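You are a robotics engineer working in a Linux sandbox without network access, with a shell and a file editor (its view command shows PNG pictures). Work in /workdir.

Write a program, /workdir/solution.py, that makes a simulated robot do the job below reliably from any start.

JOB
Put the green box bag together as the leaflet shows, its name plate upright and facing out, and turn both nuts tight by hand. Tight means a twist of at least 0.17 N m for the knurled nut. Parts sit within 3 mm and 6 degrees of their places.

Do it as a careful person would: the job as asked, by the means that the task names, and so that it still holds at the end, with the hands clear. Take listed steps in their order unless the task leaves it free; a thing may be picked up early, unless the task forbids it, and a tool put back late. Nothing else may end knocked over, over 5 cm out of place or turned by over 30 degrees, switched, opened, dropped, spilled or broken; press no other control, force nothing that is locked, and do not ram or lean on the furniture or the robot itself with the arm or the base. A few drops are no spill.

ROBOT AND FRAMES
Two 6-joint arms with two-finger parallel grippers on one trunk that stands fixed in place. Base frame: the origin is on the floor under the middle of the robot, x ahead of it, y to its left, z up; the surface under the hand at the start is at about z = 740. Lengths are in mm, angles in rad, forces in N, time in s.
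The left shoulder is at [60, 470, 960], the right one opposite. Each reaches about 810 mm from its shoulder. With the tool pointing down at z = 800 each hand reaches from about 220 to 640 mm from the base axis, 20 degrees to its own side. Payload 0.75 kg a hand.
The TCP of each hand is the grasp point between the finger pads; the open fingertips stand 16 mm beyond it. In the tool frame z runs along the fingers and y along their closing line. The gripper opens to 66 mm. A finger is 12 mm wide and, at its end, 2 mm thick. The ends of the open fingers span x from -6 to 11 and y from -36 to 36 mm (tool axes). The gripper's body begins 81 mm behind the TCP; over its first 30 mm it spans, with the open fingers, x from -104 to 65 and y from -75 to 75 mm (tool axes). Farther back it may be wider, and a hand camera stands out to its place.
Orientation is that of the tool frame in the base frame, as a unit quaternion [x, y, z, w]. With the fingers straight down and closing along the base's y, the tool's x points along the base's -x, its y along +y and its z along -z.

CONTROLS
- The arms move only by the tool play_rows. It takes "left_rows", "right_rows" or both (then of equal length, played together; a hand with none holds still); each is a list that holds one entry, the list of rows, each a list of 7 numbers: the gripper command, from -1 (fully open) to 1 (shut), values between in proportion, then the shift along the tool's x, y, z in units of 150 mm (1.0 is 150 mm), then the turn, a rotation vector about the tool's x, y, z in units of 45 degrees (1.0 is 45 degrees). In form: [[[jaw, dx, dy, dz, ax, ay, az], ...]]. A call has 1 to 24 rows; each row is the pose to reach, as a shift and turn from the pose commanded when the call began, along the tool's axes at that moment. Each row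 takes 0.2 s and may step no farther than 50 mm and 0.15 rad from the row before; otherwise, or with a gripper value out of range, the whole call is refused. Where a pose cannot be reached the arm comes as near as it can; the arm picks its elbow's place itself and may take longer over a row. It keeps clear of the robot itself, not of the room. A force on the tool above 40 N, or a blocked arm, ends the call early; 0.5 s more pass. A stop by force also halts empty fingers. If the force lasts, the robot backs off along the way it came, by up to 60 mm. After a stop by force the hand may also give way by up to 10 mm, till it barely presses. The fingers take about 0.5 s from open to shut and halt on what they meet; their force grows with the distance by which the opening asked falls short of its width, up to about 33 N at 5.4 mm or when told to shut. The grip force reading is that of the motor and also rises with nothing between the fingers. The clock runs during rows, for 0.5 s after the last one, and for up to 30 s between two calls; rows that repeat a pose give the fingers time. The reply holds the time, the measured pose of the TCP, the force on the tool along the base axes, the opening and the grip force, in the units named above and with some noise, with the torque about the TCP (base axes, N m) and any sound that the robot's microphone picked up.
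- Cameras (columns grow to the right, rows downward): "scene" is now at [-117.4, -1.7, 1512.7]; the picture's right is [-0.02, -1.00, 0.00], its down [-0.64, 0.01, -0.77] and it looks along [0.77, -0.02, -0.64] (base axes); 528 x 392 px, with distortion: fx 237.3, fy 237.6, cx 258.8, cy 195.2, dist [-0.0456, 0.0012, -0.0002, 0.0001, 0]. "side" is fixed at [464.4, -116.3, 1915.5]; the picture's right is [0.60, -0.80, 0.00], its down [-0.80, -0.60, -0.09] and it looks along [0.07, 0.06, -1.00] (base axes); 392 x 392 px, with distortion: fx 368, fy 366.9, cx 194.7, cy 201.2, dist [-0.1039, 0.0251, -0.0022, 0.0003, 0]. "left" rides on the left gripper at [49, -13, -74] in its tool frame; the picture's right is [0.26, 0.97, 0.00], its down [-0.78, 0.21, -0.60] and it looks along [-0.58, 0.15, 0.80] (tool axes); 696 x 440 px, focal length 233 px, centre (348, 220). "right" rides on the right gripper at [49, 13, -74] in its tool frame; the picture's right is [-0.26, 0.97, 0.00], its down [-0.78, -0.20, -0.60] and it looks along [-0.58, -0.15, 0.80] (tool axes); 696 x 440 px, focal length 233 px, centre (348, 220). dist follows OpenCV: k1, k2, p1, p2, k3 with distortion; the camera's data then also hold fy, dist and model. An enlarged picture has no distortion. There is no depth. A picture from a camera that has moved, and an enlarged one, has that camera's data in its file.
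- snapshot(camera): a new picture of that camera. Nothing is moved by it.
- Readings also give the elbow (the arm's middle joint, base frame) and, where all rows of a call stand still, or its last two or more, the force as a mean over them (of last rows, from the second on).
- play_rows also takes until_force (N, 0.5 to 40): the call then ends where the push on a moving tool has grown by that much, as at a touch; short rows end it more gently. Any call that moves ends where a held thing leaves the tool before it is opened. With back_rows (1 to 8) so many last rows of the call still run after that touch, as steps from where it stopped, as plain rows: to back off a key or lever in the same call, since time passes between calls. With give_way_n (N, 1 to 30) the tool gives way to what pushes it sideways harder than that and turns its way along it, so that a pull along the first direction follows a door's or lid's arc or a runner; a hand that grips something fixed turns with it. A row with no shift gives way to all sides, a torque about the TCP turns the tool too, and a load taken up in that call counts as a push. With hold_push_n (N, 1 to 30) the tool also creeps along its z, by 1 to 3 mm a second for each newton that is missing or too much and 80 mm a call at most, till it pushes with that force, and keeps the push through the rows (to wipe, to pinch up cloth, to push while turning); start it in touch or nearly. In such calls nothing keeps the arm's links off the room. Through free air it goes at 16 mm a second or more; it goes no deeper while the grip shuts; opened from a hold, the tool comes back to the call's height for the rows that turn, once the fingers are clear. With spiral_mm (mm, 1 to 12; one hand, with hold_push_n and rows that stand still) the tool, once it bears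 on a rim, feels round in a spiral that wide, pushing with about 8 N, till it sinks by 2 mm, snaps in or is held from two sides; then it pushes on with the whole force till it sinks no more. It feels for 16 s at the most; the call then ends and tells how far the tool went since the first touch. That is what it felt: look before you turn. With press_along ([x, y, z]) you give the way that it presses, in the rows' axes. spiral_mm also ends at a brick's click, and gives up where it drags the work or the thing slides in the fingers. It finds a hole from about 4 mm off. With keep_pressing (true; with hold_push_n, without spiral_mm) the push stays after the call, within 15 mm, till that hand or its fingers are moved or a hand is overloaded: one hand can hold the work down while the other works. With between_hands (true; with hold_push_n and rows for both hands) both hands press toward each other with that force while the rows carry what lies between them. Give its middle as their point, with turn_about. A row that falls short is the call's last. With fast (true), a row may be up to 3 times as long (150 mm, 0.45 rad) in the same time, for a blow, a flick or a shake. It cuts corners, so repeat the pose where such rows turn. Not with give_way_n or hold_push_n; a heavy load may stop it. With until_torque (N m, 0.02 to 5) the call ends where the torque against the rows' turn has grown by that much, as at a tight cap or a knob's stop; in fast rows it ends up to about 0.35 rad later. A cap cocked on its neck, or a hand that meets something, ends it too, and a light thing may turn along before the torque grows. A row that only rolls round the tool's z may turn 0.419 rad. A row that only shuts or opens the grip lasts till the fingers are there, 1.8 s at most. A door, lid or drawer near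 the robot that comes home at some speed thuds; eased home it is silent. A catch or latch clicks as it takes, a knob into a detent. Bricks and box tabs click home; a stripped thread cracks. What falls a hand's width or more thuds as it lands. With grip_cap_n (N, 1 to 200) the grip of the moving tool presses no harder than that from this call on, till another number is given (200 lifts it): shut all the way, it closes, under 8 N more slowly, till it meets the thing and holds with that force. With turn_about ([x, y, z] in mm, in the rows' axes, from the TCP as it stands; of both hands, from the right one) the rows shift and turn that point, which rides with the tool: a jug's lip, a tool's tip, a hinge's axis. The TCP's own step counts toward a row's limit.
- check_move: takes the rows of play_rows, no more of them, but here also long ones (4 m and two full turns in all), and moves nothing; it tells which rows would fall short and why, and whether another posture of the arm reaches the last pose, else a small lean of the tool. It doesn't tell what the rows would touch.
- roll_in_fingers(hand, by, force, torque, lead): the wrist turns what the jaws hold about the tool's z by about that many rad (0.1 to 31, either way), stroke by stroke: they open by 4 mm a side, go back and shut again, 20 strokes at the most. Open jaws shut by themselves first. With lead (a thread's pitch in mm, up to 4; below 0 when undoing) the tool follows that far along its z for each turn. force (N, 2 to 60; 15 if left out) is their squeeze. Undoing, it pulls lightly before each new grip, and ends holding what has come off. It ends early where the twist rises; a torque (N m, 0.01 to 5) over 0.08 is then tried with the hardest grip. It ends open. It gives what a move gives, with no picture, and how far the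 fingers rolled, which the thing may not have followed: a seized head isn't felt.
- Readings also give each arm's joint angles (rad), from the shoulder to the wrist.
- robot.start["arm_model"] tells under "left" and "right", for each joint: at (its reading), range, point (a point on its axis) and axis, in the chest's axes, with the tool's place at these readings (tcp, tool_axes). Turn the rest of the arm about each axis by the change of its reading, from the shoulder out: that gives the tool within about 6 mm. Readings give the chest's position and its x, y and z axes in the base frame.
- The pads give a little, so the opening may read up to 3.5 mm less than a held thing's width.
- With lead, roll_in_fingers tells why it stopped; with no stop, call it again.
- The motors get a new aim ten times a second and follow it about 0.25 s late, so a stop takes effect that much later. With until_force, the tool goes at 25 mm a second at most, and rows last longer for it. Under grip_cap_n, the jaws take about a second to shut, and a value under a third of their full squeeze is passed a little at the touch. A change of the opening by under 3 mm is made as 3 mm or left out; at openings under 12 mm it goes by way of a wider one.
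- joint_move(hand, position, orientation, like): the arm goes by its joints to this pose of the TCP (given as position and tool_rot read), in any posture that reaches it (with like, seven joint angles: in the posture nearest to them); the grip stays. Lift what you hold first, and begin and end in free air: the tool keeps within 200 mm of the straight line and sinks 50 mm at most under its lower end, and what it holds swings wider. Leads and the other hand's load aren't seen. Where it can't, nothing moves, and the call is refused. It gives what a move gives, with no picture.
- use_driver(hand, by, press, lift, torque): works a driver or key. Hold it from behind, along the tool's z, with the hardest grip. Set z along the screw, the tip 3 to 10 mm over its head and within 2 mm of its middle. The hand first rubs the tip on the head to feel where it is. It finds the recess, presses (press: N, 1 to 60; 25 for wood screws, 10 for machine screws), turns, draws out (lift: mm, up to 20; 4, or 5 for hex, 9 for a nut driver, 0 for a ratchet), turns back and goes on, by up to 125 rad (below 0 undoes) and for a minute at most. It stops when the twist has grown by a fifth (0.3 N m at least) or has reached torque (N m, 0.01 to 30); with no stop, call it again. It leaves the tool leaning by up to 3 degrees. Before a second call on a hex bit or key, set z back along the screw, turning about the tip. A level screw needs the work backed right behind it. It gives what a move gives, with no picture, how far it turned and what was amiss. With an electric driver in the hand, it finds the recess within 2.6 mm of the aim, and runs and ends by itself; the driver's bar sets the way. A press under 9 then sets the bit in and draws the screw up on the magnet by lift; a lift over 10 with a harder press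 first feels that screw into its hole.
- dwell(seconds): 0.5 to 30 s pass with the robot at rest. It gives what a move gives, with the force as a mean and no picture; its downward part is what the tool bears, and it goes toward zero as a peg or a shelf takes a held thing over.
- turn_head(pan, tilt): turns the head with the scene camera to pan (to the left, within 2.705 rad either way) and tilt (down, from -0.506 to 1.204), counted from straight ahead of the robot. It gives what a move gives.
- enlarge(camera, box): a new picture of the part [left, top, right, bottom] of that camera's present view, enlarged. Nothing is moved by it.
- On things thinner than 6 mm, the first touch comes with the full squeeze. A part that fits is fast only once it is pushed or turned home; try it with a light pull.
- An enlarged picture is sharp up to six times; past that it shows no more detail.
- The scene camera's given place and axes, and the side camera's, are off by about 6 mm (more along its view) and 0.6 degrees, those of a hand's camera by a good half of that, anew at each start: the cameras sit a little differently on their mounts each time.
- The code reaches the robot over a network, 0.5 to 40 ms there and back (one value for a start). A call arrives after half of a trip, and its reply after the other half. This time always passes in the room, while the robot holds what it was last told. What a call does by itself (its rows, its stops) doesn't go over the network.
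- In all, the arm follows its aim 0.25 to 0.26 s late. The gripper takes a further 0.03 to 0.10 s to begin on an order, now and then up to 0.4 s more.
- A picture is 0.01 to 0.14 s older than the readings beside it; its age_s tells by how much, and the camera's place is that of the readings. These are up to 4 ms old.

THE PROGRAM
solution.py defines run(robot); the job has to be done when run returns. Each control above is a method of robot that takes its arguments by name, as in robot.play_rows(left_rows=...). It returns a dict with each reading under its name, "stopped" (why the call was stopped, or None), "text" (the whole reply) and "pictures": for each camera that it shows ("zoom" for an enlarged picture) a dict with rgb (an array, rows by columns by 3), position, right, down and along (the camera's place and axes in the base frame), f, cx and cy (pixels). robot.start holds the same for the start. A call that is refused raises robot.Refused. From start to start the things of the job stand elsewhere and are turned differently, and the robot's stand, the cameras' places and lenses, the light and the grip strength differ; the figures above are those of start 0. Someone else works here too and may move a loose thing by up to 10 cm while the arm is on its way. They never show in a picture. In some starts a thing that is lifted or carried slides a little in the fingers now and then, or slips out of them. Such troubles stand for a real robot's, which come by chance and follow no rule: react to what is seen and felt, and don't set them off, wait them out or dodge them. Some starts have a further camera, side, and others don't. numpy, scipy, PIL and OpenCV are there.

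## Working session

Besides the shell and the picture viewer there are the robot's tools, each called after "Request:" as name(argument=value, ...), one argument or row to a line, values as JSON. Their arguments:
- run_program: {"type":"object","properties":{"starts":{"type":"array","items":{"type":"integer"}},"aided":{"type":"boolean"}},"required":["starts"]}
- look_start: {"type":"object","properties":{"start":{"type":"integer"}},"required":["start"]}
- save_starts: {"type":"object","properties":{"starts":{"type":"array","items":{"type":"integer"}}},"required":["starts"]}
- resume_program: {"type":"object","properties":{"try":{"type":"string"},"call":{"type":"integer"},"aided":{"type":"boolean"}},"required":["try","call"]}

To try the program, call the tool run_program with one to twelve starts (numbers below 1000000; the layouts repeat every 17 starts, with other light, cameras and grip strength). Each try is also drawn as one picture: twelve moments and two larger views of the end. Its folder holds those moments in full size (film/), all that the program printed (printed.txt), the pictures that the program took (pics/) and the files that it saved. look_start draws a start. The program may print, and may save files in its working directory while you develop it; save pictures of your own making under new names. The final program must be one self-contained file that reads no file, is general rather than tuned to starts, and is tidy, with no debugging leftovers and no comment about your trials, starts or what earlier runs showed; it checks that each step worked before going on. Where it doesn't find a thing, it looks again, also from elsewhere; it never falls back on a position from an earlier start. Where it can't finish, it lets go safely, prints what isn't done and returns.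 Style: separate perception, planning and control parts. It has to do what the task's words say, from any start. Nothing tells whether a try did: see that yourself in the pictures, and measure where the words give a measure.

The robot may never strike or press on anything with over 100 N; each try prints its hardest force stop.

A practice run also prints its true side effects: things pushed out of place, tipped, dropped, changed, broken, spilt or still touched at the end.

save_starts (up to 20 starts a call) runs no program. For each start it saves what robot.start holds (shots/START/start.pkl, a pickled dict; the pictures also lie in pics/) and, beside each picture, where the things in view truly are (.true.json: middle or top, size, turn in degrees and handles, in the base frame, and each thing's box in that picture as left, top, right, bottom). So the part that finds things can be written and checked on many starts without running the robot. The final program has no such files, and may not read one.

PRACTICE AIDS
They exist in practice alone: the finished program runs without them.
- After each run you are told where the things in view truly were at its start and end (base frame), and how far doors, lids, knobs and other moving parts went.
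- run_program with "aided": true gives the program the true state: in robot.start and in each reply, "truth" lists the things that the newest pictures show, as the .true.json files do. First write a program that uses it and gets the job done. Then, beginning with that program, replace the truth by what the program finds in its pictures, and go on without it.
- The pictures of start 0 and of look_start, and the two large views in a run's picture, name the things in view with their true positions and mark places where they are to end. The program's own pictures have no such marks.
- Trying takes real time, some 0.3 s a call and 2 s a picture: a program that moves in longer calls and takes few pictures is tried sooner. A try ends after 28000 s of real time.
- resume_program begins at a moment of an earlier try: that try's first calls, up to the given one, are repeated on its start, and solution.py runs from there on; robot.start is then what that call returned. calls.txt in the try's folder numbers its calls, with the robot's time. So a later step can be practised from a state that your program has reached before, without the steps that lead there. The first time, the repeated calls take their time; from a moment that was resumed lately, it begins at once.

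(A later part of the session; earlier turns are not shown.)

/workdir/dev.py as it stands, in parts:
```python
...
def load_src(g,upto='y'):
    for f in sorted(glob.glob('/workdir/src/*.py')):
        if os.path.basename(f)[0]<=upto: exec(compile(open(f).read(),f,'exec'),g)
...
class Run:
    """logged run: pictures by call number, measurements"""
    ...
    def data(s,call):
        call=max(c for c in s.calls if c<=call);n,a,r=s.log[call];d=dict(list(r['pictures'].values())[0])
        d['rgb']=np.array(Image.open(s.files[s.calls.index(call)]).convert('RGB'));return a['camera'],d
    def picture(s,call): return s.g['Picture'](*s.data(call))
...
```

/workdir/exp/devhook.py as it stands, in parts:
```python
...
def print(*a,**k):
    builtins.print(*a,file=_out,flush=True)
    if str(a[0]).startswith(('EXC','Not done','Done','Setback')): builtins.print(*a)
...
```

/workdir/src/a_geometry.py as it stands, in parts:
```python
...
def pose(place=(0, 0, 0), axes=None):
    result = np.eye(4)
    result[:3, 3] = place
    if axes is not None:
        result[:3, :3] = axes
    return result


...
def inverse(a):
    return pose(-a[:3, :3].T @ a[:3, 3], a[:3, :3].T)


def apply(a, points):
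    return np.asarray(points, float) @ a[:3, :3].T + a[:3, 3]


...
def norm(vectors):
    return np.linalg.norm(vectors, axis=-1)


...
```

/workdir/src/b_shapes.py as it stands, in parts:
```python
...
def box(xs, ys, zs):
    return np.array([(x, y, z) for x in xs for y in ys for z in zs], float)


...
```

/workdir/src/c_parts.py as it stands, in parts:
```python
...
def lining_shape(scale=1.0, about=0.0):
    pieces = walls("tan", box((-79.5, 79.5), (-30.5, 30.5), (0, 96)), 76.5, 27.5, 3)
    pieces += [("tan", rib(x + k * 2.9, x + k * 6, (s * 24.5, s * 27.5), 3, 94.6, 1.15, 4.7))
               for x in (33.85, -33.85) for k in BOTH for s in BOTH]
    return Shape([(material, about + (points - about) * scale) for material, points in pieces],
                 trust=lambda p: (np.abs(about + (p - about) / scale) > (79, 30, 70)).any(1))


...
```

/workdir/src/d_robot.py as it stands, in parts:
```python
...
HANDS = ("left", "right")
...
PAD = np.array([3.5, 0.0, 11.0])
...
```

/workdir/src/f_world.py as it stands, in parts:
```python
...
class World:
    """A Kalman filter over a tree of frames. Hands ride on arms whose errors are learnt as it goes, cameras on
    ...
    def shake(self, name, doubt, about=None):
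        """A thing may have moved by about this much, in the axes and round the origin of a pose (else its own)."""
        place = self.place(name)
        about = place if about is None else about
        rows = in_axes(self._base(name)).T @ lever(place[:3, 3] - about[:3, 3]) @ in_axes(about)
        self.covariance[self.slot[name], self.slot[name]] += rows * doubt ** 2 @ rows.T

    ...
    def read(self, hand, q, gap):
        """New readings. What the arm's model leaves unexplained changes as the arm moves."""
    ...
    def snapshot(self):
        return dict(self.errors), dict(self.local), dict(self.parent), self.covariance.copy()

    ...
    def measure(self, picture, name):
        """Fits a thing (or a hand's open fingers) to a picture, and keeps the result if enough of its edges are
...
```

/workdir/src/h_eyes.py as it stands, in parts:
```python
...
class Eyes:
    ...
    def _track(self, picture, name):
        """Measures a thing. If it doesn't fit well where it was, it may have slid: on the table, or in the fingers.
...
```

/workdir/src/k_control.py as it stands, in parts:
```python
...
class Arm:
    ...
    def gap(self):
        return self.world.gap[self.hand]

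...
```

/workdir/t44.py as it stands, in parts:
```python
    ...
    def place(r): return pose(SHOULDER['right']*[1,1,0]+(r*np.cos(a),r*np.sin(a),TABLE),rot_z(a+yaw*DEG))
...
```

```bash
cd /workdir && python3 v.py 061_start611 2 0.9 m100 m103 m108 m110; cat v.py | head -50
```

```text
# v.py RUN cols scale m12 c34 ...   (m: measurement overlay after; b: before; c: plain picture at call)
from dev import *
load_src(globals(),'i');R=Run(sys.argv[1],globals());sc=float(sys.argv[3]);ims=[]
for a in sys.argv[4:]:
    n=int(a[1:])
    if a[0]=='c': ims.append(overlay(R.world(0),R.picture(n),[],sc,text=a))
    elif a[0]=='a':
        c=R.meas[n]['call'];ms=[k for k,M in enumerate(R.meas) if M['call']==c];ims.append(R.show(ms[-1],sc,True,[R.meas[k]['name'] for k in ms]))
    else: ims.append(R.show(n,sc,a[0]=='m'))
sheet(ims,cols=int(sys.argv[2]))
```

View /workdir/pics/m.png

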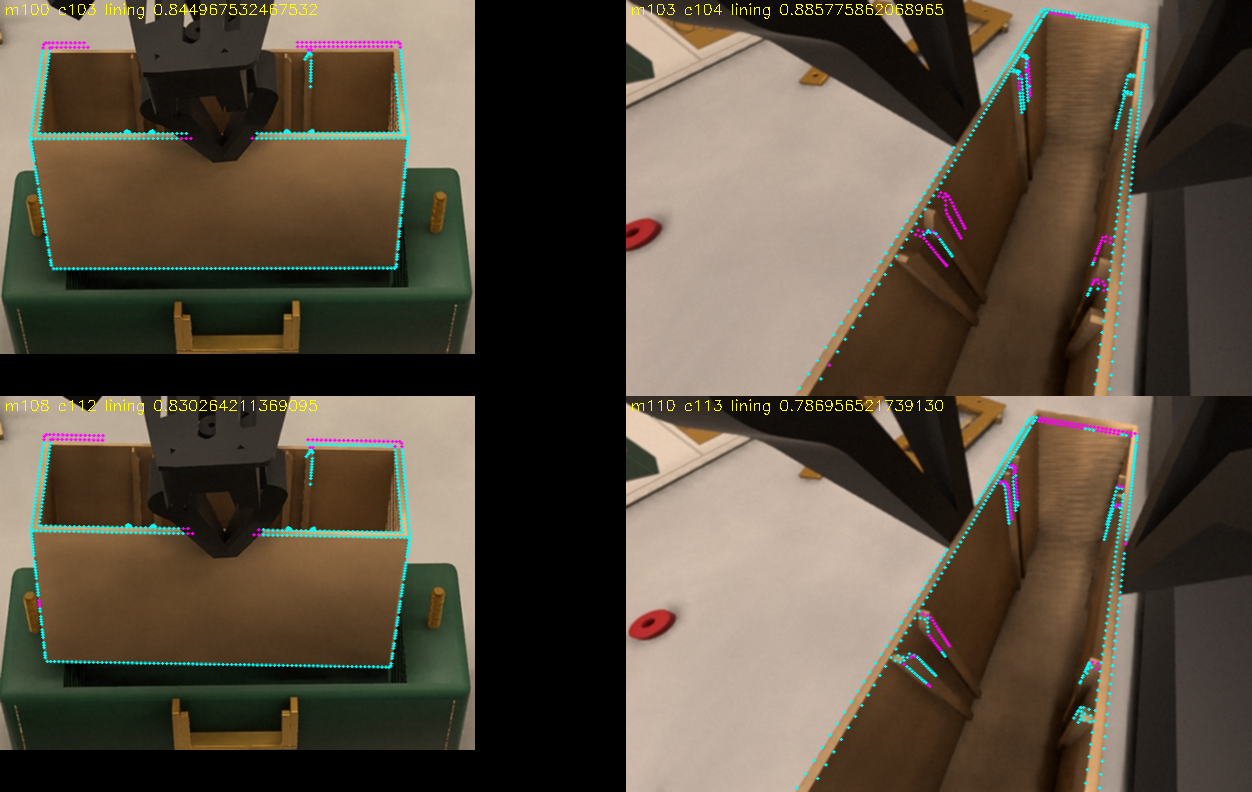

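```bash
cd /workdir && grep -H "^take.*lining" runs/05[2-9]*/log.txt runs/06*/log.txt | cut -c6-130 | awk '{print $1,$5,$7,$9}' | column -c 200 | head -60; cat dev.py | head -90; ls t5*.py t6*.py 2>/dev/null
```

```text
import glob,json,pickle,sys,time,os
import numpy as np, cv2
from PIL import Image
np.set_printoptions(precision=2,suppress=True,linewidth=170)
def load_src(g,upto='y'):
    for f in sorted(glob.glob('/workdir/src/*.py')):
        if os.path.basename(f)[0]<=upto: exec(compile(open(f).read(),f,'exec'),g)
def rundir(run): return glob.glob(f'/workdir/runs/{run}' if '_' in run else f'/workdir/runs/{run}_*')[0]
def picdata(run,n):
    f=n if isinstance(n,str) else glob.glob(rundir(run)+f'/pics/{n:03d}_*.png')[0]
    d=json.load(open(f[:-4]+'.json'));d['rgb']=np.array(Image.open(f).convert('RGB'));return d
def dots(im,px,col,scale,r=1.0):
    for p in px: cv2.circle(im,tuple(int(round(v*16)) for v in np.clip((p+.5)*scale-.5,-999,9999)),int(16*r),col,-1,cv2.LINE_AA,4)
def overlay(world,picture,names,scale=1.5,rot=True,text=''):
    im=cv2.resize(np.clip(picture.smooth,0,255).astype(np.uint8),None,fx=scale,fy=scale,interpolation=cv2.INTER_CUBIC)
    for n in names:
        if n not in world.local: continue
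        e=world.edges(picture,n)
        if not len(e): continue
        s,x=e.profiles(4);good=(s*np.exp(-.5*(x/1.4)**2)).max(1)>0.15
        dots(im,e.pixels[good],(0,255,255),scale);dots(im,e.pixels[~good],(255,0,255),scale)
    if rot and picture.camera!='scene camera': im=np.ascontiguousarray(im[::-1,::-1])
    cv2.putText(im,text,(4,14),0,.5,(255,255,0),1)
    return im
def sheet(ims,out='/workdir/pics/m.png',cols=2):
    w=max(i.shape[1] for i in ims);h=max(i.shape[0] for i in ims)
    M=np.zeros((h*((len(ims)+cols-1)//cols),w*cols,3),np.uint8)
    for k,i in enumerate(ims): M[k//cols*h:k//cols*h+i.shape[0],k%cols*w:k%cols*w+i.shape[1]]=i
    Image.fromarray(M).save(out)
def layout(s):
    T={}
    for f in glob.glob(f'/workdir/shots/{s%17}/pics/*.true.json'):
        for t in json.load(open(f))['things']: T[(t['name'],tuple(t['centre']))]=t
    return list(T.values())
class Run:
    """logged run: pictures by call number, measurements"""
    def __init__(s,run,g):
        s.dir=rundir(run);s.g=g;d=pickle.load(open(s.dir+'/dev.pkl','rb'));s.log=d['log'];s.meas=d['meas']
        s.calls=[k for k,(n,a,r) in enumerate(s.log) if n in('snapshot','enlarge')]
        s.files=[f for f in sorted(glob.glob(s.dir+'/pics/*.png'),key=lambda f:int(os.path.basename(f).split('_')[0])) if not os.path.basename(f).startswith('000_')]
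        s.files=s.files[len(s.files)-len(s.calls):]
    def data(s,call):
        call=max(c for c in s.calls if c<=call);n,a,r=s.log[call];d=dict(list(r['pictures'].values())[0])
        d['rgb']=np.array(Image.open(s.files[s.calls.index(call)]).convert('RGB'));return a['camera'],d
    def picture(s,call): return s.g['Picture'](*s.data(call))
    def world(s,m,after=False):
        M=s.meas[m];w=s.g['World'](np.eye(4));st=M['before']
        w.restore((M['after'] if after else st[:3])+(np.diag(st[3].astype(float)) if st[3].ndim==1 else st[3].astype(float),));w.joints=dict(M['joints']);w.gap=dict(M['gap']);w.shapes['lining']=s.lining(M.get('lw',61));return w
    def lining(s,lw):
        if not isinstance(lw,tuple): return s.g['lining_shape'](np.array([1,lw/61,1]))
        lo,hi=lw;k=(hi-lo)/[159,61,96];return s.g['lining_shape'](k,np.where(k<.999,(lo-k*[-79.5,-30.5,0])/(1-k+1e-9),0))
    def show(s,m,scale=1.0,after=True,names=None):
        M=s.meas[m];return overlay(s.world(m,after),s.picture(M['call']),names or [M['name']],scale,text=f"m{m} c{M['call']} {M['name']} {M['share']}"[:34])
t5.py
t50.py
t51.py
t52.py
t53.py
t54.py
t55.py
t56.py
t57.py
t6.pybash: column: command not found
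```

```bash
cd /workdir && cat src/f_world.py
```

```text
# =============================================================================
# Perception: where everything is, and how surely
# =============================================================================

ENOUGH_EDGES = 0.55


def spread(across, up, tilt, yaw):
    """Six standard deviations of a pose, from mm and degrees."""
    return np.array([across, across, up, tilt * DEG, tilt * DEG, yaw * DEG])


def lever(offset):
    """Carries a step over to a point that lies this far from the one it was told for."""
    result = np.eye(6)
    result[:3, 3:] = -skew(offset)
    return result


def in_axes(place):
    return np.kron(np.eye(2), place[:3, :3])


class World:
    """A Kalman filter over a tree of frames. Hands ride on arms whose errors are learnt as it goes, cameras on
    hands, and things stand on the table (None), ride on a hand, or sit on a stand or in the bag."""

    ARM_ERRORS = np.r_[[0.025] * 6, 5, 5, 5, 0.001, 0.0015, 0.004, 0.004]  # joint zeros, base shift, sag
    TOOL_WOBBLE = spread(0.35, 0.35, 0.12, 0.1)
    PICTURE_ERROR = spread(0.1, 0.15, 0.12, 0.08)

    def __init__(self, scene_camera):
        frames = (*HANDS, "left camera", "right camera", "scene camera", *THINGS)
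        arm = len(self.ARM_ERRORS)
        self.arm_slot = {hand: slice(k * arm, (k + 1) * arm) for k, hand in enumerate(HANDS)}
        self.slot = {name: slice(2 * arm + 6 * k, 2 * arm + 6 * k + 6) for k, name in enumerate(frames)}
        self.covariance = np.diag(np.r_[self.ARM_ERRORS, self.ARM_ERRORS, np.zeros(6 * len(frames))] ** 2)
        self.errors = {hand: np.zeros(arm) for hand in HANDS}
        self.parent, self.local, self.joints, self.gap = {}, {}, {}, {}
        self.missed, self.upset = set(), set()
        self.last_place = {name: pose((*WORK_AREA.mean(0), TABLE)) for name in THINGS}
        self.shapes = {name: kind_of(name).shape for name in THINGS} | {hand: OPEN_FINGERS for hand in HANDS}
        self.put("scene camera", scene_camera, spread(6, 6, 0.6, 0.6))
        for hand in HANDS:
            self.put(hand, np.eye(4), self.TOOL_WOBBLE)
            self.put(hand + " camera", camera_mount(hand), spread(2.8, 2.8, 0.3, 0.3), hand)
        for stand, stock in STOCK.items():
            for part, offset in stock.items():
                self.put(part, offset, spread(1.0, 0.2, 0.7, 0.7), stand)

    # --- the tree -------------------------------------------------------------------------------------------

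    def put(self, name, local, doubt, parent=None):
        """Starts afresh with a frame."""
        slot = self.slot[name]
        self.parent[name], self.local[name] = parent, local
        self.covariance[slot, :] = self.covariance[:, slot] = 0
        self.covariance[slot, slot] = np.diag(doubt ** 2)

    def forget(self, name):
        if self.knows(name):
            self.last_place[name] = self.place(name)
        self.local.pop(name, None)

    def lose(self, name):
        """A thing may have fallen, and may lie anyhow."""
        self.forget(name)
        self.upset.add(name)

    def miss(self, name):
        """A thing isn't seen where it was. The first time, it or its stand has likely just been shifted."""
        if name in self.missed:
            self.lose(name)
        elif not self.in_bag(name):
            self.forget(self.parent[name] or name)
        self.missed.add(name)

    def flip(self, name, flip):
        """A thing turns out to lie another way round than was thought."""
        change = np.eye(len(self.covariance))
        change[self.slot[name], self.slot[name]] = lever(self.local[name][:3, :3] @ flip[:3, 3])
        self.local[name], self.covariance = self.local[name] @ flip, change @ self.covariance @ change.T

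    def swap(self, a, b):
        """Two like things on the table change names."""
        order = np.arange(len(self.covariance))
        order[self.slot[a]], order[self.slot[b]] = order[self.slot[b]].copy(), order[self.slot[a]].copy()
        self.covariance = self.covariance[np.ix_(order, order)]
        self.local[a], self.local[b] = self.local[b], self.local[a]

    def knows(self, name):
        return name is None or (name in self.local and self.knows(self.parent[name]))

    def things(self):
        return [name for name in THINGS if self.knows(name)]

    def load_of(self, name):
        """The parts that a thing carries, and where; also while its own place isn't known."""
        return {part: self.local[part] for part in SEATS if part in self.local and self.parent[part] == name}

    def in_bag(self, name):
        return name in self.load_of("bag")

    def riding_on(self, frame):
        """The things that move with a frame."""
        own = [name for name in THINGS if name in self.local and self.parent[name] == frame]
        return own + [name for child in own for name in self.riding_on(child)]

    def _true_joints(self, hand, q):
        errors = self.errors[hand]
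        return q + errors[:6] + np.r_[0, errors[9:], 0] * weight_on_joints(hand, q)

    def _base(self, name):
        """The pose of what a frame rides on."""
        if name in HANDS:
            return pose(self.errors[name][6:9]) @ forward(name, self._true_joints(name, self.joints[name]))
        return np.eye(4) if self.parent[name] is None else self.place(self.parent[name])

    def place(self, name):
        if name not in self.local:
            raise Setback(f"the place of the {name} isn't known")
        return self._base(name) @ self.local[name]

    def relative(self, frame, name):
        return inverse(self.place(frame)) @ self.place(name)

    def joints_for(self, hand, tool):
        """What the joints read when the tool is truly at this pose."""
        true = backward(hand, pose(-self.errors[hand][6:9]) @ tool @ inverse(self.local[hand]))
        return 2 * true - self._true_joints(hand, true)

    def tool_at(self, hand, q):
        return pose(self.errors[hand][6:9]) @ forward(hand, self._true_joints(hand, q)) @ self.local[hand]

    def _slope(self, name, point):
        """How a point riding on a frame shifts and turns with the filter's state."""
        rows = np.zeros((6, len(self.covariance)))
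        while name is not None:
            rows[:, self.slot[name]] = lever(point - self.place(name)[:3, 3]) @ in_axes(self._base(name))
            if name in HANDS:
                q = self.joints[name]
                joints = jacobian(name, self._true_joints(name, q), point)
                rows[:, self.arm_slot[name]] = np.c_[joints, np.eye(6, 3), (joints * weight_on_joints(name, q))[:, 1:5]]
            name = self.parent[name]
        return rows

    def _relative_slope(self, frame, name):
        origin = self.place(name)[:3, 3]
        return self._slope(name, origin) - self._slope(frame, origin)

    def doubt(self, frame, name):
        """The covariance of a thing's pose as against a frame, in base axes."""
        rows = self._relative_slope(frame, name)
        return rows @ self.covariance @ rows.T

    def attach(self, name, parent):
        """From now on the thing moves with another frame."""
        place, rows = self.place(name), self._relative_slope(parent, name)
        self.parent[name] = parent
        base = self._base(name)
        self.local[name] = inverse(base) @ place
        change = np.eye(len(self.covariance))
        change[self.slot[name]] = in_axes(base).T @ rows
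        self.covariance = change @ self.covariance @ change.T

    def shake(self, name, doubt, about=None):
        """A thing may have moved by about this much, in the axes and round the origin of a pose (else its own)."""
        place = self.place(name)
        about = place if about is None else about
        rows = in_axes(self._base(name)).T @ lever(place[:3, 3] - about[:3, 3]) @ in_axes(about)
        self.covariance[self.slot[name], self.slot[name]] += rows * doubt ** 2 @ rows.T

    def _move(self, state):
        self.errors = {hand: self.errors[hand] + state[self.arm_slot[hand]] for hand in HANDS}
        self.local = {name: nudged(local, state[self.slot[name]]) for name, local in self.local.items()}

    def know(self, name, place, doubt):
        """Takes in that a thing is at a place, within a doubt."""
        rows = self._slope(name, self.place(name)[:3, 3])
        gain = self.covariance @ rows.T @ np.linalg.inv(rows @ self.covariance @ rows.T + np.diag(doubt ** 2))
        self._move(gain @ step_between(self.place(name), place))
        self.covariance -= gain @ rows @ self.covariance

    def read(self, hand, q, gap):
        """New readings. What the arm's model leaves unexplained changes as the arm moves."""
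        keep = np.exp(-norm(q - self.joints.get(hand, q)) / 0.6)
        slot = self.slot[hand]
        self.joints[hand], self.gap[hand] = q, gap
        self.local[hand] = nudged(np.eye(4), keep * step_between(np.eye(4), self.local[hand]))
        self.covariance[slot, :] *= keep
        self.covariance[:, slot] *= keep
        self.covariance[slot, slot] += np.diag((1 - keep ** 2) * self.TOOL_WOBBLE ** 2)

    def readings(self):
        return dict(self.joints), dict(self.gap)

    @contextmanager
    def as_in(self, picture):
        """The arms as they were when a picture was taken."""
        now, (self.joints, self.gap) = self.readings(), picture.readings
        try:
            yield
        finally:
            self.joints, self.gap = now

    def snapshot(self):
        return dict(self.errors), dict(self.local), dict(self.parent), self.covariance.copy()

    def restore(self, saved):
        self.errors, self.local, self.parent = (dict(part) for part in saved[:3])
        self.covariance = saved[3].copy()

    # --- measuring ------------------------------------------------------------------------------------------

    def bodies(self, names):
        return [(self.shapes[name], self.place(name)) for name in names]

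    def in_the_way(self, camera, name):
        """All that may hide a thing from a camera, or lie behind it."""
        bodies = self.bodies([thing for thing in self.things() if thing != name]) + [(BASE_PLATE, np.eye(4))]
        if self.knows("bag") and not (name == "lining" and self.in_bag(name)):
            bodies.append((SHADE, self.place("bag")))
        for hand in HANDS:
            tool = self.place(hand)
            if name != hand:
                bodies += finger_bodies(tool, self.gap[hand])
            if camera != hand + " camera":
                bodies += arm_bodies(hand, self.joints[hand], tool)
        return bodies

    def edges(self, picture, name, extra=np.zeros(6)):
        bodies = [(self.shapes[name], nudged(self.place(name), extra))] + self.in_the_way(picture.camera, name)
        return Edges(picture, self.place(picture.camera), bodies)

    def measure(self, picture, name):
        """Fits a thing (or a hand's open fingers) to a picture, and keeps the result if enough of its edges are
        there. Returns that share, or None if too little of the thing is in view."""
        saved, rows = self.snapshot(), self._relative_slope(picture.camera, name)
        prior = rows @ self.covariance @ rows.T + np.diag(self.PICTURE_ERROR ** 2)
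        information, step = np.linalg.inv(prior), np.zeros(6)
        gain = self.covariance @ rows.T @ information
        edges = self.edges(picture, name)
        if len(edges) < 25:
            return None
        doubt = np.median(edges.doubt(prior))
        for width in [None] * (int(doubt > 0.8) + int(doubt > 8)) + [2.5, 1.5, 1.0]:
            if width is None:
                step = step + edges.search(prior, -information @ step)
            else:
                change, told, share = edges.refine(prior, -information @ step, width)
                step = step + change
            self.restore(saved)
            self._move(gain @ step)
            edges = self.edges(picture, name, step - rows @ gain @ step)
            if len(edges) < 15:
                share = 0.0
                break
        if share < ENOUGH_EDGES:
            self.restore(saved)
            return share
        rows = self._relative_slope(picture.camera, name)
        prior = rows @ self.covariance @ rows.T + np.diag(self.PICTURE_ERROR ** 2)
        gain = self.covariance @ rows.T @ np.linalg.inv(prior)
        self.covariance -= gain @ (prior - np.linalg.inv(np.linalg.inv(prior) + told)) @ gain.T
        self.covariance = (self.covariance + self.covariance.T) / 2
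        return share
```

```bash
cd /workdir && grep -H "^take.*lining" runs/05[2-9]*/log.txt runs/06*/log.txt | awk '{print substr($1,6,12),$5,$7,$9}' | paste - - - - | head -60; cat t56.py | head -40; grep -n "lining" src/c_parts.py | head -30
```

```text
from dev import *
import time
load_src(globals(),'i');seen={};ims=[]
for d in sorted(glob.glob('runs/05[268]_*')+glob.glob('runs/060*'))[::-1]:
    s=int(d.split('start')[1])
    if s%17 in seen or not os.path.exists(d+'/dev.pkl'): continue
    seen[s%17]=d
def old_world(R,m):
    M=R.meas[m];w=World(np.eye(4));e,l,p=M['after'];w.errors,w.local=dict(e),dict(l);w.parent.update(p);w.joints=dict(M['joints']);w.gap=dict(M['gap']);return w
if __name__=='__main__':
  for k in sorted(seen):
    R=Run(seen[k][5:],globals());m=[i for i,M in enumerate(R.meas) if M['call']<15 and R.data(M['call'])[0]=='scene'][-1];w=old_world(R,m)
    cs=[c for c,(n,a,r) in enumerate(R.log) if n=='enlarge' and a['camera']=='scene'][:2];P=[Picture(*R.data(c)) for c in cs]
    B=[(KINDS['leaflet'].shape,np.eye(4))];turns=np.arange(-114,-65,2)*DEG;t=time.time()
    a=Overview(P,w,[n for n in w.things() if not kind_of(n).is_round]).matches(B,turns);t=time.time()-t;b=Overview(P,w,[]).matches(B,turns)
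    f=lambda a:' | '.join(f"{s:.2f} {T[:2,3].round()} {yaw_of(T)/DEG:.0f}" for s,T in a if np.linalg.norm(T[:2,3]-a[0][1][:2,3])>60 or T is a[0][1])
    out=f"{k} {t:.1f}s {f(a)} || {f(b)}"
    w.put('leaflet',a[0][1],spread(4,1,1,2))
    for n in ('lining','handle'):
        if not w.knows(n): continue
        r=[]
        for kn in ([x for x in w.things() if x not in (n,'leaflet')],[x for x in w.things() if x!=n]):
            O=Overview(P,w,kn);g=O.matches([(kind_of(n).shape,np.eye(4))],np.arange(0,180,4)*DEG)
            r.append(f"{g[0][0]:.2f}/{norm(g[0][1][:2,3]-w.place(n)[:2,3]):.0f}/{O.score(w.bodies([n])):.2f}" if g else 'none')
        out+=f" {n[:2]} "+'>'.join(r)
    print(out,flush=True)
46:def lining_shape(scale=1.0, about=0.0):
54:def squashed_lining(pinch, gap):
55:    """A grip squashes the lining along the fingers' closing line, even a grip on one of its walls."""
57:    return lining_shape(1 - (1 - share) * np.abs(pinch.frame[:3, 1]), pinch.frame[:3, 3])
199:    "lining": Kind(lining_shape(), [Pinch((0, 0, 86), Y, 61, soft=True), Pinch((0, 0, 12), Y, 61, UP, 1, False, True)]
229:    "lining": shift(z=9),
252:    "lining": Fit(96, (0, 29, 96), snug=(1, 1), last=19),
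253:    "divider": Fit(93, (0, 0, 90), ("lining",), (1, 0)),
```

```bash
cd /workdir && ls runs/058_start527 runs/061_start611 runs/059_start600; ls runs/*/log.txt | wc -l; grep -H "take.*lining" runs/0[4-6]*/log.txt runs/0[4-6]*/printed.txt 2>/dev/null | cut -c6-140 | head -70
```

```text
runs/058_start527:
calls.txt
dev.pkl
film
film.png
log.txt
pics
printed.txt
solution.py

runs/059_start600:
calls.txt
film
film.png
pics
printed.txt
solution.py

runs/061_start611:
calls.txt
dev.pkl
film
film.png
log.txt
pics
printed.txt
solution.py
123
040_start103/log.txt: take c116-128 0s lining left lean 25 gap 51.3 off [-2.43 -0.   -0.51  0.11 -0.56  0.11]
040_start104/log.txt: take c100-115 1s lining left lean 20 gap 50.3 off [ 0.67 -0.76  0.07  0.77  0.35  0.14]
040_start105/log.txt: take c91-103 1s lining left lean 15 gap 50.0 off [ 0.68 -1.07  1.07  0.92 -0.6  -0.25]
040_start106/log.txt: take c91-106 1s lining left lean 10 gap 51.3 off [-2.19 -0.06  1.13  0.29  0.34 -0.17]
040_start107/log.txt: take c63-77 0s lining left lean 10 gap 50.4 off [-1.88 -5.28  1.15  3.51 -0.67  0.77]
040_start108/log.txt: take c92-104 1s lining left lean 20 gap 1.5 off [-2.81  0.19  0.12  0.12 -2.02 -0.17]
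040_start108/log.txt: take c118-129 1s lining left lean 0 gap 48.8 off [-8.61  0.78  2.96 -0.05 -0.69 -0.13]
040_start109/log.txt: take c91-103 0s lining left lean 0 gap 50.0 off [ 0.13  0.25  1.13  0.19  0.04 -0.21]
040_start110/log.txt: take c94-110 2s lining left lean 20 gap 1.6 off [ 0.2   0.38 -1.15  0.06 -0.71 -0.23]
040_start110/log.txt: take c124-135 1s lining left lean 0 gap 49.0 off [-0.1  -3.22  0.91  2.44 -0.03 -0.26]
040_start111/log.txt: take c76-94 1s lining left lean 35 gap 50.4 off [-5.33 -1.88 -0.55  1.2  -1.43  1.12]
040_start112/log.txt: take c93-105 1s lining left lean 35 gap 48.7 off [-3.72 -2.78  0.65  1.68 -0.31  1.26]
040_start113/log.txt: take c91-103 0s lining left lean 20 gap 1.6 off [-1.28  0.17 -1.72 -0.22 -1.   -0.04]
040_start113/log.txt: take c119-129 0s lining left lean 0 gap 50.7 off [-3.17 -1.72  0.31  1.36 -1.31  0.42]
040_start114/log.txt: take c112-124 1s lining left lean 0 gap 50.8 off [-2.42  0.43 -0.47  0.01 -0.3   0.03]
052_start400/log.txt: take c97-114 1s lining left lean 35 gap 49.9 off [-2.48 -4.89 -1.65  2.85 -0.4   2.19]
052_start401/log.txt: take c99-115 1s lining left lean 35 gap 51.8 off [ 0.55 -0.36 -1.21  0.2  -0.18  0.14]
052_start403/log.txt: take c239-251 1s lining left lean 10 gap 50.2 off [ 0.11 -3.14 -0.06  2.27 -0.04  0.41]
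052_start404/log.txt: take c94-105 0s lining left lean 0 gap 49.0 off [ 0.81 -3.65 -1.32  2.45  0.15 -0.41]
052_start405/log.txt: take c120-136 1s lining left lean 35 gap 50.6 off [-2.77 -2.67  1.12  1.52  0.01  1.32]
052_start406/log.txt: take c64-77 2s lining left lean 30 gap 1.5 off [ 0.21 -0.   -0.48  0.   -0.09 -0.  ]
052_start406/log.txt: take c92-104 1s lining left lean 0 gap 50.0 off [-6.36  1.02  2.89 -0.16 -0.59  0.13]
052_start407/log.txt: take c65-85 1s lining left lean 10 gap 49.0 off [-1.97 -3.63  0.3   2.62  0.19  0.42]
052_start408/log.txt: take c66-83 2s lining left lean 25 gap 1.5 off [ 0.81  0.27  0.04 -0.54  0.06 -0.  ]
052_start408/log.txt: take c97-107 1s lining left lean 0 gap 49.5 off [-3.15 -0.02  0.74  0.26 -0.27  0.23]
052_start409/log.txt: take c133-146 0s lining left lean 25 gap 50.2 off [-3.97 -1.59  0.45  1.08 -0.48  0.53]
052_start410/log.txt: take c107-120 1s lining left lean 20 gap 50.4 off [-3.23 -0.7  -1.51  0.71 -0.73  0.3 ]
052_start411/log.txt: take c91-109 1s lining left lean 15 gap 51.4 off [-0.43 -0.65  1.14  0.63 -0.92 -0.05]
056_start402/log.txt: take c94-111 0s lining left lean 50 gap 50.2 off [ 0.19  0.93  3.57 -0.17  0.5  -0.36]
056_start500/log.txt: take c93-106 0s lining left lean 0 gap 50.2 off [ 0.29 -1.1   3.07  1.09  0.37 -0.22]
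056_start501/log.txt: take c93-107 1s lining left lean 20 gap 1.7 off [-4.38  0.89 16.61  0.92 -0.21  0.05]
056_start501/log.txt: take c133-144 0s lining left lean 0 gap 48.7 off [-0.88 -2.38 -0.5   1.67 -0.34 -0.06]
056_start502/log.txt: take c94-110 0s lining left lean 35 gap 49.6 off [-3.71 -5.36 -0.55  3.04 -0.6   2.26]
056_start503/log.txt: take c90-103 0s lining left lean 35 gap 50.0 off [-2.73 -3.61  0.02  2.05 -0.7   1.74]
056_start504/log.txt: take c121-134 1s lining left lean 50 gap 49.5 off [-3.27 -1.02  0.96  0.77 -0.13  0.78]
056_start505/log.txt: take c124-139 1s lining left lean 5 gap 50.0 off [-3.71 -1.44  2.54  1.26 -0.03  0.19]
056_start506/log.txt: take c97-108 0s lining left lean 0 gap 50.7 off [-4.64 -0.48  0.69  0.58 -0.17  0.  ]
056_start507/log.txt: take c120-134 0s lining left lean 35 gap 49.6 off [-2.31  0.46  0.13 -0.31  0.12  0.06]
056_start509/log.txt: take c63-78 0s lining left lean 10 gap 50.0 off [-0.42 -0.67 -0.6   0.61 -1.13  0.14]
056_start510/log.txt: take c64-77 2s lining left lean 25 gap 1.6 off [ 0.21  0.5  -0.46 -0.74 -0.11 -0.23]
056_start510/log.txt: take c92-106 0s lining left lean 0 gap 49.0 off [-4.95 -3.37  1.68  2.58 -0.45 -0.09]
057_start508/log.txt: take c63-77 2s lining left lean 25 gap 1.4 off [-0.58 -0.07 -1.87 -0.08 -1.09 -0.1 ]
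057_start508/log.txt: take c90-103 1s lining left lean 0 gap 49.8 off [-0.52  0.57 -0.75 -0.26 -0.08 -0.02]
058_start511/log.txt: take c122-135 1s lining left lean 25 gap 49.9 off [-3.18 -0.78 -1.97  0.57 -0.18  0.33]
058_start512/log.txt: take c165-177 1s lining left lean 20 gap 49.9 off [-2.26 -0.99 -1.92  0.91 -0.41  0.01]
058_start513/log.txt: take c92-104 1s lining left lean 15 gap 50.2 off [ 0.11 -0.    1.92  0.21 -0.58 -0.04]
058_start514/log.txt: take c93-107 1s lining left lean 10 gap 50.3 off [-0.86 -2.36  1.49  1.9  -1.12 -0.16]
058_start515/log.txt: take c65-81 0s lining left lean 10 gap 50.6 off [-4.62 -0.32  2.4   0.4  -0.53  0.24]
058_start516/log.txt: take c95-108 1s lining left lean 20 gap 1.4 off [ 1.48  0.1  -1.14  0.2   0.03 -0.1 ]
058_start516/log.txt: take c122-134 1s lining left lean 0 gap 51.5 off [-3.93 -0.11  1.22  0.3  -0.43 -0.12]
058_start517/log.txt: take c91-105 0s lining left lean 0 gap 51.4 off [ 1.05 -3.43  1.17  2.56  0.25  0.05]
058_start518/log.txt: take c91-103 1s lining left lean 20 gap 1.5 off [-2.69  0.19  0.35  0.22 -0.48 -0.17]
058_start518/log.txt: take c119-132 0s lining left lean 0 gap 49.6 off [-1.51 -1.58  0.94  1.21 -0.68  0.14]
058_start519/log.txt: take c90-103 1s lining left lean 35 gap 51.4 off [-0.6  -0.44 -1.04  0.24 -0.17  0.32]
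058_start521/log.txt: take c92-104 1s lining left lean 50 gap 50.2 off [-1.77  0.09 -0.76  0.06  0.11  0.24]
058_start525/log.txt: take c65-79 1s lining left lean 25 gap 1.6 off [ 0.54 -0.08 -3.44  0.02 -0.31  0.38]
058_start525/log.txt: take c94-107 1s lining left lean 0 gap 51.1 off [-4.07  0.55  0.41 -0.05 -0.65  0.03]
058_start527/log.txt: take c66-78 1s lining left lean 25 gap 1.6 off [-1.79  1.17  0.99 -0.84 -0.66 -0.22]
058_start527/log.txt: take c93-104 0s lining left lean 0 gap 49.1 off [-2.    0.36 -0.79 -0.07 -0.1  -0.23]
060_start611/log.txt: take c66-90 1s lining left lean 10 gap 50.0 off [-3.07 -1.12  0.41  1.14 -0.65 -0.37]
061_start611/log.txt: take c68-86 1s lining left lean 10 gap 50.0 off [ 4.75  1.06  3.84 -0.19  0.09 -0.09]
061_start612/log.txt: take c65-78 1s lining left lean 25 gap 1.6 off [-0.29  0.23 -0.93 -0.28 -0.19  0.23]
061_start612/log.txt: take c95-109 1s lining left lean 0 gap 49.9 off [-6.83  0.27  2.3   0.18 -0.6   0.06]
061_start613/log.txt: take c125-140 1s lining left lean 25 gap 50.0 off [-7.8  -1.89  2.38  1.48 -0.71  0.64]
061_start614/log.txt: take c97-114 1s lining left lean 20 gap 50.9 off [-2.57 -0.17  1.29  0.38 -0.08  0.21]
061_start615/log.txt: take c94-110 1s lining left lean 15 gap 50.7 off [-1.83 -3.2   1.    2.24 -0.71 -0.79]
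061_start616/log.txt: take c92-104 0s lining left lean 10 gap 50.2 off [-1.89 -1.88  0.35  1.48 -0.51 -0.08]
```

```bash
cd /workdir && cat > t58.py <<'EOF'
from dev import *
from multiprocessing import Pool
load_src(globals(),'i')
def old_world(R,m):
    M=R.meas[m];w=World(np.eye(4));e,l,p,c=M['before'];w.errors,w.local=dict(e),dict(l);w.parent.update(p);w.joints=dict(M['joints']);w.gap=dict(M['gap'])
    c=c.astype(float); c=np.diag(c) if c.ndim==1 else c
    if c.shape==w.covariance.shape: w.covariance=c
    else:
        keep=[i for i in range(len(w.covariance)) if not w.slot['leaflet'].start<=i<w.slot['leaflet'].stop]
        w.covariance[np.ix_(keep,keep)]=c
    return w
def job(d):
    R=Run(d[5:],globals())
    ms=[i for i,M in enumerate(R.meas) if M['name']=='lining' and M['before'][2].get('lining') in HANDS and R.data(M['call'])[0]=='scene' and M['gap'][M['before'][2]['lining']]>30]
    if not ms: return d+' none'
    m=ms[0];c=R.meas[m]['call'];h=[i for i,M in enumerate(R.meas) if M['name']=='lining' and M['call']==c+1][0]
    out=[];gap=R.meas[m]['gap'][R.meas[m]['before'][2]['lining']]
    Ps,Ph=R.picture(c),R.picture(c+1)
    for wd in np.arange(45,55,1.0):
        w=old_world(R,m);w.shapes['lining']=lining_shape(np.array([1,wd/61,1]));hand=w.parent['lining']
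        w.shake('lining',np.array([5,0.7,3,0.04,0.05,0.03]),w.place(hand)@pose(PAD))
        st=w.snapshot();a=w.measure(Ps,'lining') or 0;p=w.place('lining');b=w.measure(Ph,'lining') or 0
        x=(inverse(p)@w.place('lining'))[0,3]
        out.append((wd,a,b,x))
    o=np.array(out);k=(o[:,1]+o[:,2]).argmax()
    return f"{d[5:]} gap {gap:.1f} best {o[k,0]:.0f} scene {o[o[:,1].argmax(),0]:.0f} hand {o[o[:,2].argmax(),0]:.0f} | "+' '.join(f"{100*(a+b)/2:.0f}" for _,a,b,_ in out)
if __name__=='__main__':
    ds=[d for d in sorted(glob.glob('runs/05[68]_*')+glob.glob('runs/06*')) if os.path.exists(d+'/dev.pkl')]
    with Pool(4) as p:
        for s in p.imap(job,ds): print(s,flush=True)
EOF
nproc; time python3 t58.py 2>&1 | tail -40
```

```text
2
056_start402 gap 50.2 best 50 scene 50 hand 50 | 85 85 90 91 92 98 94 85 86 86
056_start500 gap 49.9 best 50 scene 49 hand 50 | 75 85 90 90 95 96 89 89 84 83
056_start501 gap 48.7 best 49 scene 48 hand 49 | 82 91 87 94 95 89 89 88 82 81
056_start502 gap 49.6 best 51 scene 51 hand 50 | 77 81 92 89 93 93 95 84 81 78
056_start503 gap 50.0 best 50 scene 49 hand 50 | 86 79 93 94 93 98 96 92 83 86
056_start504 gap 49.5 best 50 scene 50 hand 50 | 81 84 92 93 95 96 88 84 84 83
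056_start505 gap 50.0 best 51 scene 50 hand 51 | 70 69 85 86 88 94 96 89 88 88
056_start506 gap 50.7 best 51 scene 51 hand 51 | 78 81 85 88 89 90 94 90 88 86
056_start507 gap 49.6 best 50 scene 50 hand 50 | 86 88 93 91 95 96 91 80 77 77
runs/056_start508 none
056_start509 gap 50.0 best 49 scene 50 hand 51 | 81 82 91 91 95 95 90 88 87 80
056_start510 gap 49.0 best 50 scene 49 hand 50 | 74 82 85 89 91 92 87 86 86 80
058_start511 gap 49.9 best 51 scene 47 hand 50 | 82 83 88 92 86 91 93 86 84 83
058_start512 gap 49.9 best 51 scene 50 hand 52 | 82 84 84 85 86 88 88 83 81 75
058_start513 gap 50.2 best 51 scene 51 hand 51 | 78 78 87 92 91 95 96 87 87 81
058_start514 gap 50.3 best 51 scene 51 hand 51 | 80 78 88 91 89 91 94 87 86 85
058_start515 gap 50.6 best 50 scene 51 hand 50 | 78 85 89 93 92 98 98 91 91 88
058_start516 gap 51.5 best 52 scene 51 hand 52 | 75 77 80 88 91 92 94 95 90 87
058_start517 gap 51.4 best 52 scene 51 hand 52 | 73 80 84 91 91 93 96 97 90 85
058_start518 gap 49.6 best 49 scene 49 hand 49 | 77 78 88 89 95 95 89 89 88 82
058_start519 gap 51.4 best 52 scene 51 hand 52 | 82 85 85 85 88 89 97 97 91 81
058_start521 gap 50.2 best 50 scene 49 hand 51 | 84 85 90 92 93 95 94 85 78 82
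058_start525 gap 51.1 best 51 scene 51 hand 51 | 75 84 83 92 93 92 97 91 91 90
058_start527 gap 49.1 best 50 scene 49 hand 50 | 81 87 90 91 93 94 88 88 86 80
060_start611 gap 49.6 best 50 scene 50 hand 50 | 79 80 89 90 92 94 87 86 86 80
061_start611 gap 49.6 best 50 scene 50 hand 50 | 81 84 91 91 94 96 90 87 87 80
061_start612 gap 49.9 best 50 scene 50 hand 51 | 79 82 88 91 92 94 94 89 88 87
061_start613 gap 49.8 best 50 scene 47 hand 50 | 78 85 90 92 88 94 94 87 84 81
061_start614 gap 50.9 best 52 scene 50 hand 51 | 77 79 85 92 91 92 94 95 92 92
061_start615 gap 50.7 best 51 scene 50 hand 52 | 76 77 78 88 88 92 93 87 85 82
061_start616 gap 50.2 best 51 scene 51 hand 51 | 75 76 83 86 90 91 94 87 86 84
real	1m18.468s
user	2m35.055s
sys	0m0.641s
```

```bash
cd /workdir && cat > t59.py <<'EOF'
from dev import *
load_src(globals(),'i')
for d in ['061_start611','060_start611','061_start612','061_start613','061_start614','058_start513','058_start518','056_start502']:
    R=Run(d,globals())
    ms=[i for i,M in enumerate(R.meas) if M['name']=='lining' and M['before'][2].get('lining') in HANDS and M['gap'][M['before'][2]['lining']]>30]
    c0,c1=R.meas[ms[0]]['call'],R.meas[ms[-1]]['call']
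    print(d,[ (c,r.get('left_finger_gap'),r.get('left_grip_force')) for c,(n,a,r) in enumerate(R.log) if c0-3<=c<=c1 and n=='play_rows'][::2][:30])
EOF
python3 t59.py; grep -n "gap" src/k_control.py | head -30
```

```text
061_start611 [(83, 66.0, 0.1), (85, 50.0, 7.6), (90, 49.6, 7.0), (92, 49.6, 7.3), (96, 49.6, 7.5), (98, 49.6, 7.5), (100, 49.6, 7.5), (102, 49.6, 7.7), (106, 49.6, 7.2), (108, 49.6, 7.7), (110, 49.6, 8.0), (114, 49.6, 7.2), (116, 49.6, 7.1), (118, 49.6, 7.3), (120, 49.6, 7.4), (124, 49.6, 7.8), (126, 49.6, 7.2), (130, 49.6, 7.1), (132, 49.6, 7.3), (134, 49.6, 7.5), (138, 49.6, 7.6), (142, 49.6, 7.7), (144, 49.6, 7.0), (146, 49.6, 7.3), (148, 49.6, 7.6), (150, 49.6, 7.5), (154, 49.6, 7.5), (156, 49.6, 7.2), (158, 49.6, 7.2), (162, 49.6, 7.6)]
060_start611 [(87, 66.0, 0.1), (89, 50.0, 7.6), (94, 49.6, 7.7), (96, 49.6, 7.7), (98, 49.6, 7.4), (100, 49.6, 7.0), (102, 49.6, 7.2), (106, 49.6, 7.9), (108, 49.6, 7.5), (110, 49.6, 8.0), (112, 49.6, 7.3), (114, 49.6, 7.6), (118, 49.6, 7.5), (120, 49.6, 8.2), (126, 49.6, 7.2), (128, 49.6, 7.8), (134, 49.6, 7.7), (136, 49.6, 7.2), (140, 49.6, 8.0), (142, 49.6, 7.3), (144, 49.6, 7.9), (148, 49.6, 8.0), (150, 49.6, 7.1)]
061_start612 [(106, 65.9, 0.0), (108, 49.9, 5.8), (113, 49.9, 6.1), (115, 49.9, 6.8), (117, 49.9, 6.1), (121, 49.9, 6.4), (125, 49.9, 6.7)]
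061_start613 [(137, 65.9, 0.0), (139, 50.0, 7.2), (144, 49.8, 7.4), (146, 49.8, 6.7), (148, 49.8, 7.1), (152, 49.8, 6.9), (156, 49.8, 7.2), (158, 49.8, 7.7), (162, 49.8, 7.5), (164, 49.8, 7.6), (166, 49.8, 7.7), (168, 49.8, 8.0), (172, 49.8, 8.0), (176, 49.8, 7.3), (180, 49.8, 7.5), (182, 49.8, 7.6), (184, 49.8, 7.5), (186, 49.8, 7.5), (190, 49.8, 7.5), (192, 49.8, 6.9), (194, 49.8, 7.9), (196, 49.8, 7.4), (198, 49.8, 7.7), (202, 49.8, 7.3), (204, 49.8, 7.7), (206, 49.8, 7.8), (208, 49.8, 7.0), (212, 49.8, 7.8), (214, 49.8, 7.7), (218, 49.8, 6.7)]
061_start614 [(111, 65.9, 0.0), (113, 50.9, 6.7), (116, 50.9, 6.9), (120, 50.9, 6.8), (122, 50.9, 6.4), (126, 50.9, 6.6), (128, 50.9, 6.8), (132, 50.9, 6.7), (136, 50.9, 6.3), (138, 50.9, 6.4)]
058_start513 [(101, 66.0, 0.2), (103, 50.2, 6.6), (108, 50.2, 6.4), (110, 50.2, 6.3), (112, 50.2, 6.9), (114, 50.2, 6.2), (118, 50.2, 6.6), (122, 50.2, 6.2), (124, 50.2, 6.8), (126, 50.2, 6.6), (130, 50.3, 6.3), (132, 50.2, 6.5)]
058_start518 [(129, 66.0, 0.0), (131, 49.6, 7.8), (134, 49.6, 7.1), (138, 49.6, 7.3), (140, 49.6, 7.8), (142, 49.6, 7.3), (146, 49.6, 7.3), (150, 49.6, 7.4), (152, 49.6, 7.0)]
056_start502 [(107, 65.9, 0.1), (109, 49.6, 7.3), (114, 49.6, 7.6), (116, 49.6, 7.6), (118, 49.6, 7.4), (120, 49.6, 6.9), (122, 49.6, 7.6), (126, 49.6, 7.1), (130, 49.6, 7.5), (132, 49.6, 8.0)]
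21:            self.world.read(hand, q, reply[hand + "_finger_gap"])
52:    def gap(self):
53:        return self.world.gap[self.hand]
189:        self.follow(Surroundings(self.world, self.hand).route(goal, max(self.gap, self.opening)))
192:        path = Surroundings(self.world, self.hand).way_out(self.gap)
229:            before = self.gap
231:            if abs(self.gap - before) < 0.5:
```

```bash
cd /workdir && cat > t60.py <<'EOF'
from t58 import *
def job(d):
    R=Run(d[5:],globals())
    ms=[i for i,M in enumerate(R.meas) if M['name']=='lining' and M['before'][2].get('lining') in HANDS and M['gap'][M['before'][2]['lining']]>30]
    if not ms: return d+' none',None
    calls=sorted({R.meas[m]['call'] for m in ms})[:9]
    first={c:[i for i,M in enumerate(R.meas) if M['call']==c] for c in calls}
    P={c:R.picture(c) for c in calls};out=[];res=[]
    for off in (1.0,0.5,0.1,-0.3):
        w=old_world(R,first[calls[0]][0]);hand=w.parent['lining'];gap=w.gap[hand]
        w.shapes['lining']=lining_shape(np.array([1,(gap+off)/61,1]))
        E=Eyes.__new__(Eyes);E.world=w;mv=[];n=[0];meas=w.measure;sh=[]
        def counted(p,name):
            n[0]+=name=='lining';return meas(p,name)
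        w.measure=counted
        for c in calls:
            M=R.meas[first[c][0]]
            for h in HANDS: w.read(h,M['joints'][h],M['gap'][h])
            a=w.local['lining']
            for name in dict.fromkeys(R.meas[i]['name'] for i in first[c]): E._track(P[c],name)
            mv.append(norm((apply(a,box((-80,80),(-25,25),(0,)))-apply(w.local['lining'],box((-80,80),(-25,25),(0,)))),axis=1).max())
        out.append(f"{off:+.1f}: n{n[0]-len(calls)} "+' '.join(f"{v:.0f}" for v in mv));res.append((n[0]-len(calls),np.mean(mv[2:]),mv[0]))
    return d[5:]+' | '+' | '.join(out),res
if __name__=='__main__':
    ds=[d for d in sorted(glob.glob('runs/05[68]_*')+glob.glob('runs/06*')) if os.path.exists(d+'/dev.pkl')];A=[]
    with Pool(2) as p:
        for s,r in p.imap(job,ds):
            print(s,flush=True)
            if r: A.append(r)
    print(np.mean(A,0))
EOF
time python3 t60.py 2>&1 | tail -40
```

```text
multiprocessing.pool.RemoteTraceback: 
"""
Traceback (most recent call last):
  File "/workdir/t60.py", line 21, in job
    mv.append(norm((apply(a,box((-80,80),(-25,25),(0,)))-apply(w.local['lining'],box((-80,80),(-25,25),(0,)))),axis=1).max())
              ~~~~^^^^^^^^^^^^^^^^^^^^^^^^^^^^^^^^^^^^^^^^^^^^^^^^^^^^^^^^^^^^^^^^^^^^^^^^^^^^^^^^^^^^^^^^^^^^^^^^^^^^
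TypeError: norm() got an unexpected keyword argument 'axis'
"""

The above exception was the direct cause of the following exception:

Traceback (most recent call last):
  File "/workdir/t60.py", line 27, in <module>
    for s,r in p.imap(job,ds):
               ~~~~~~^^^^^^^^
TypeError: norm() got an unexpected keyword argument 'axis'
real	0m0.784s
user	0m1.255s
sys	0m0.112s
```

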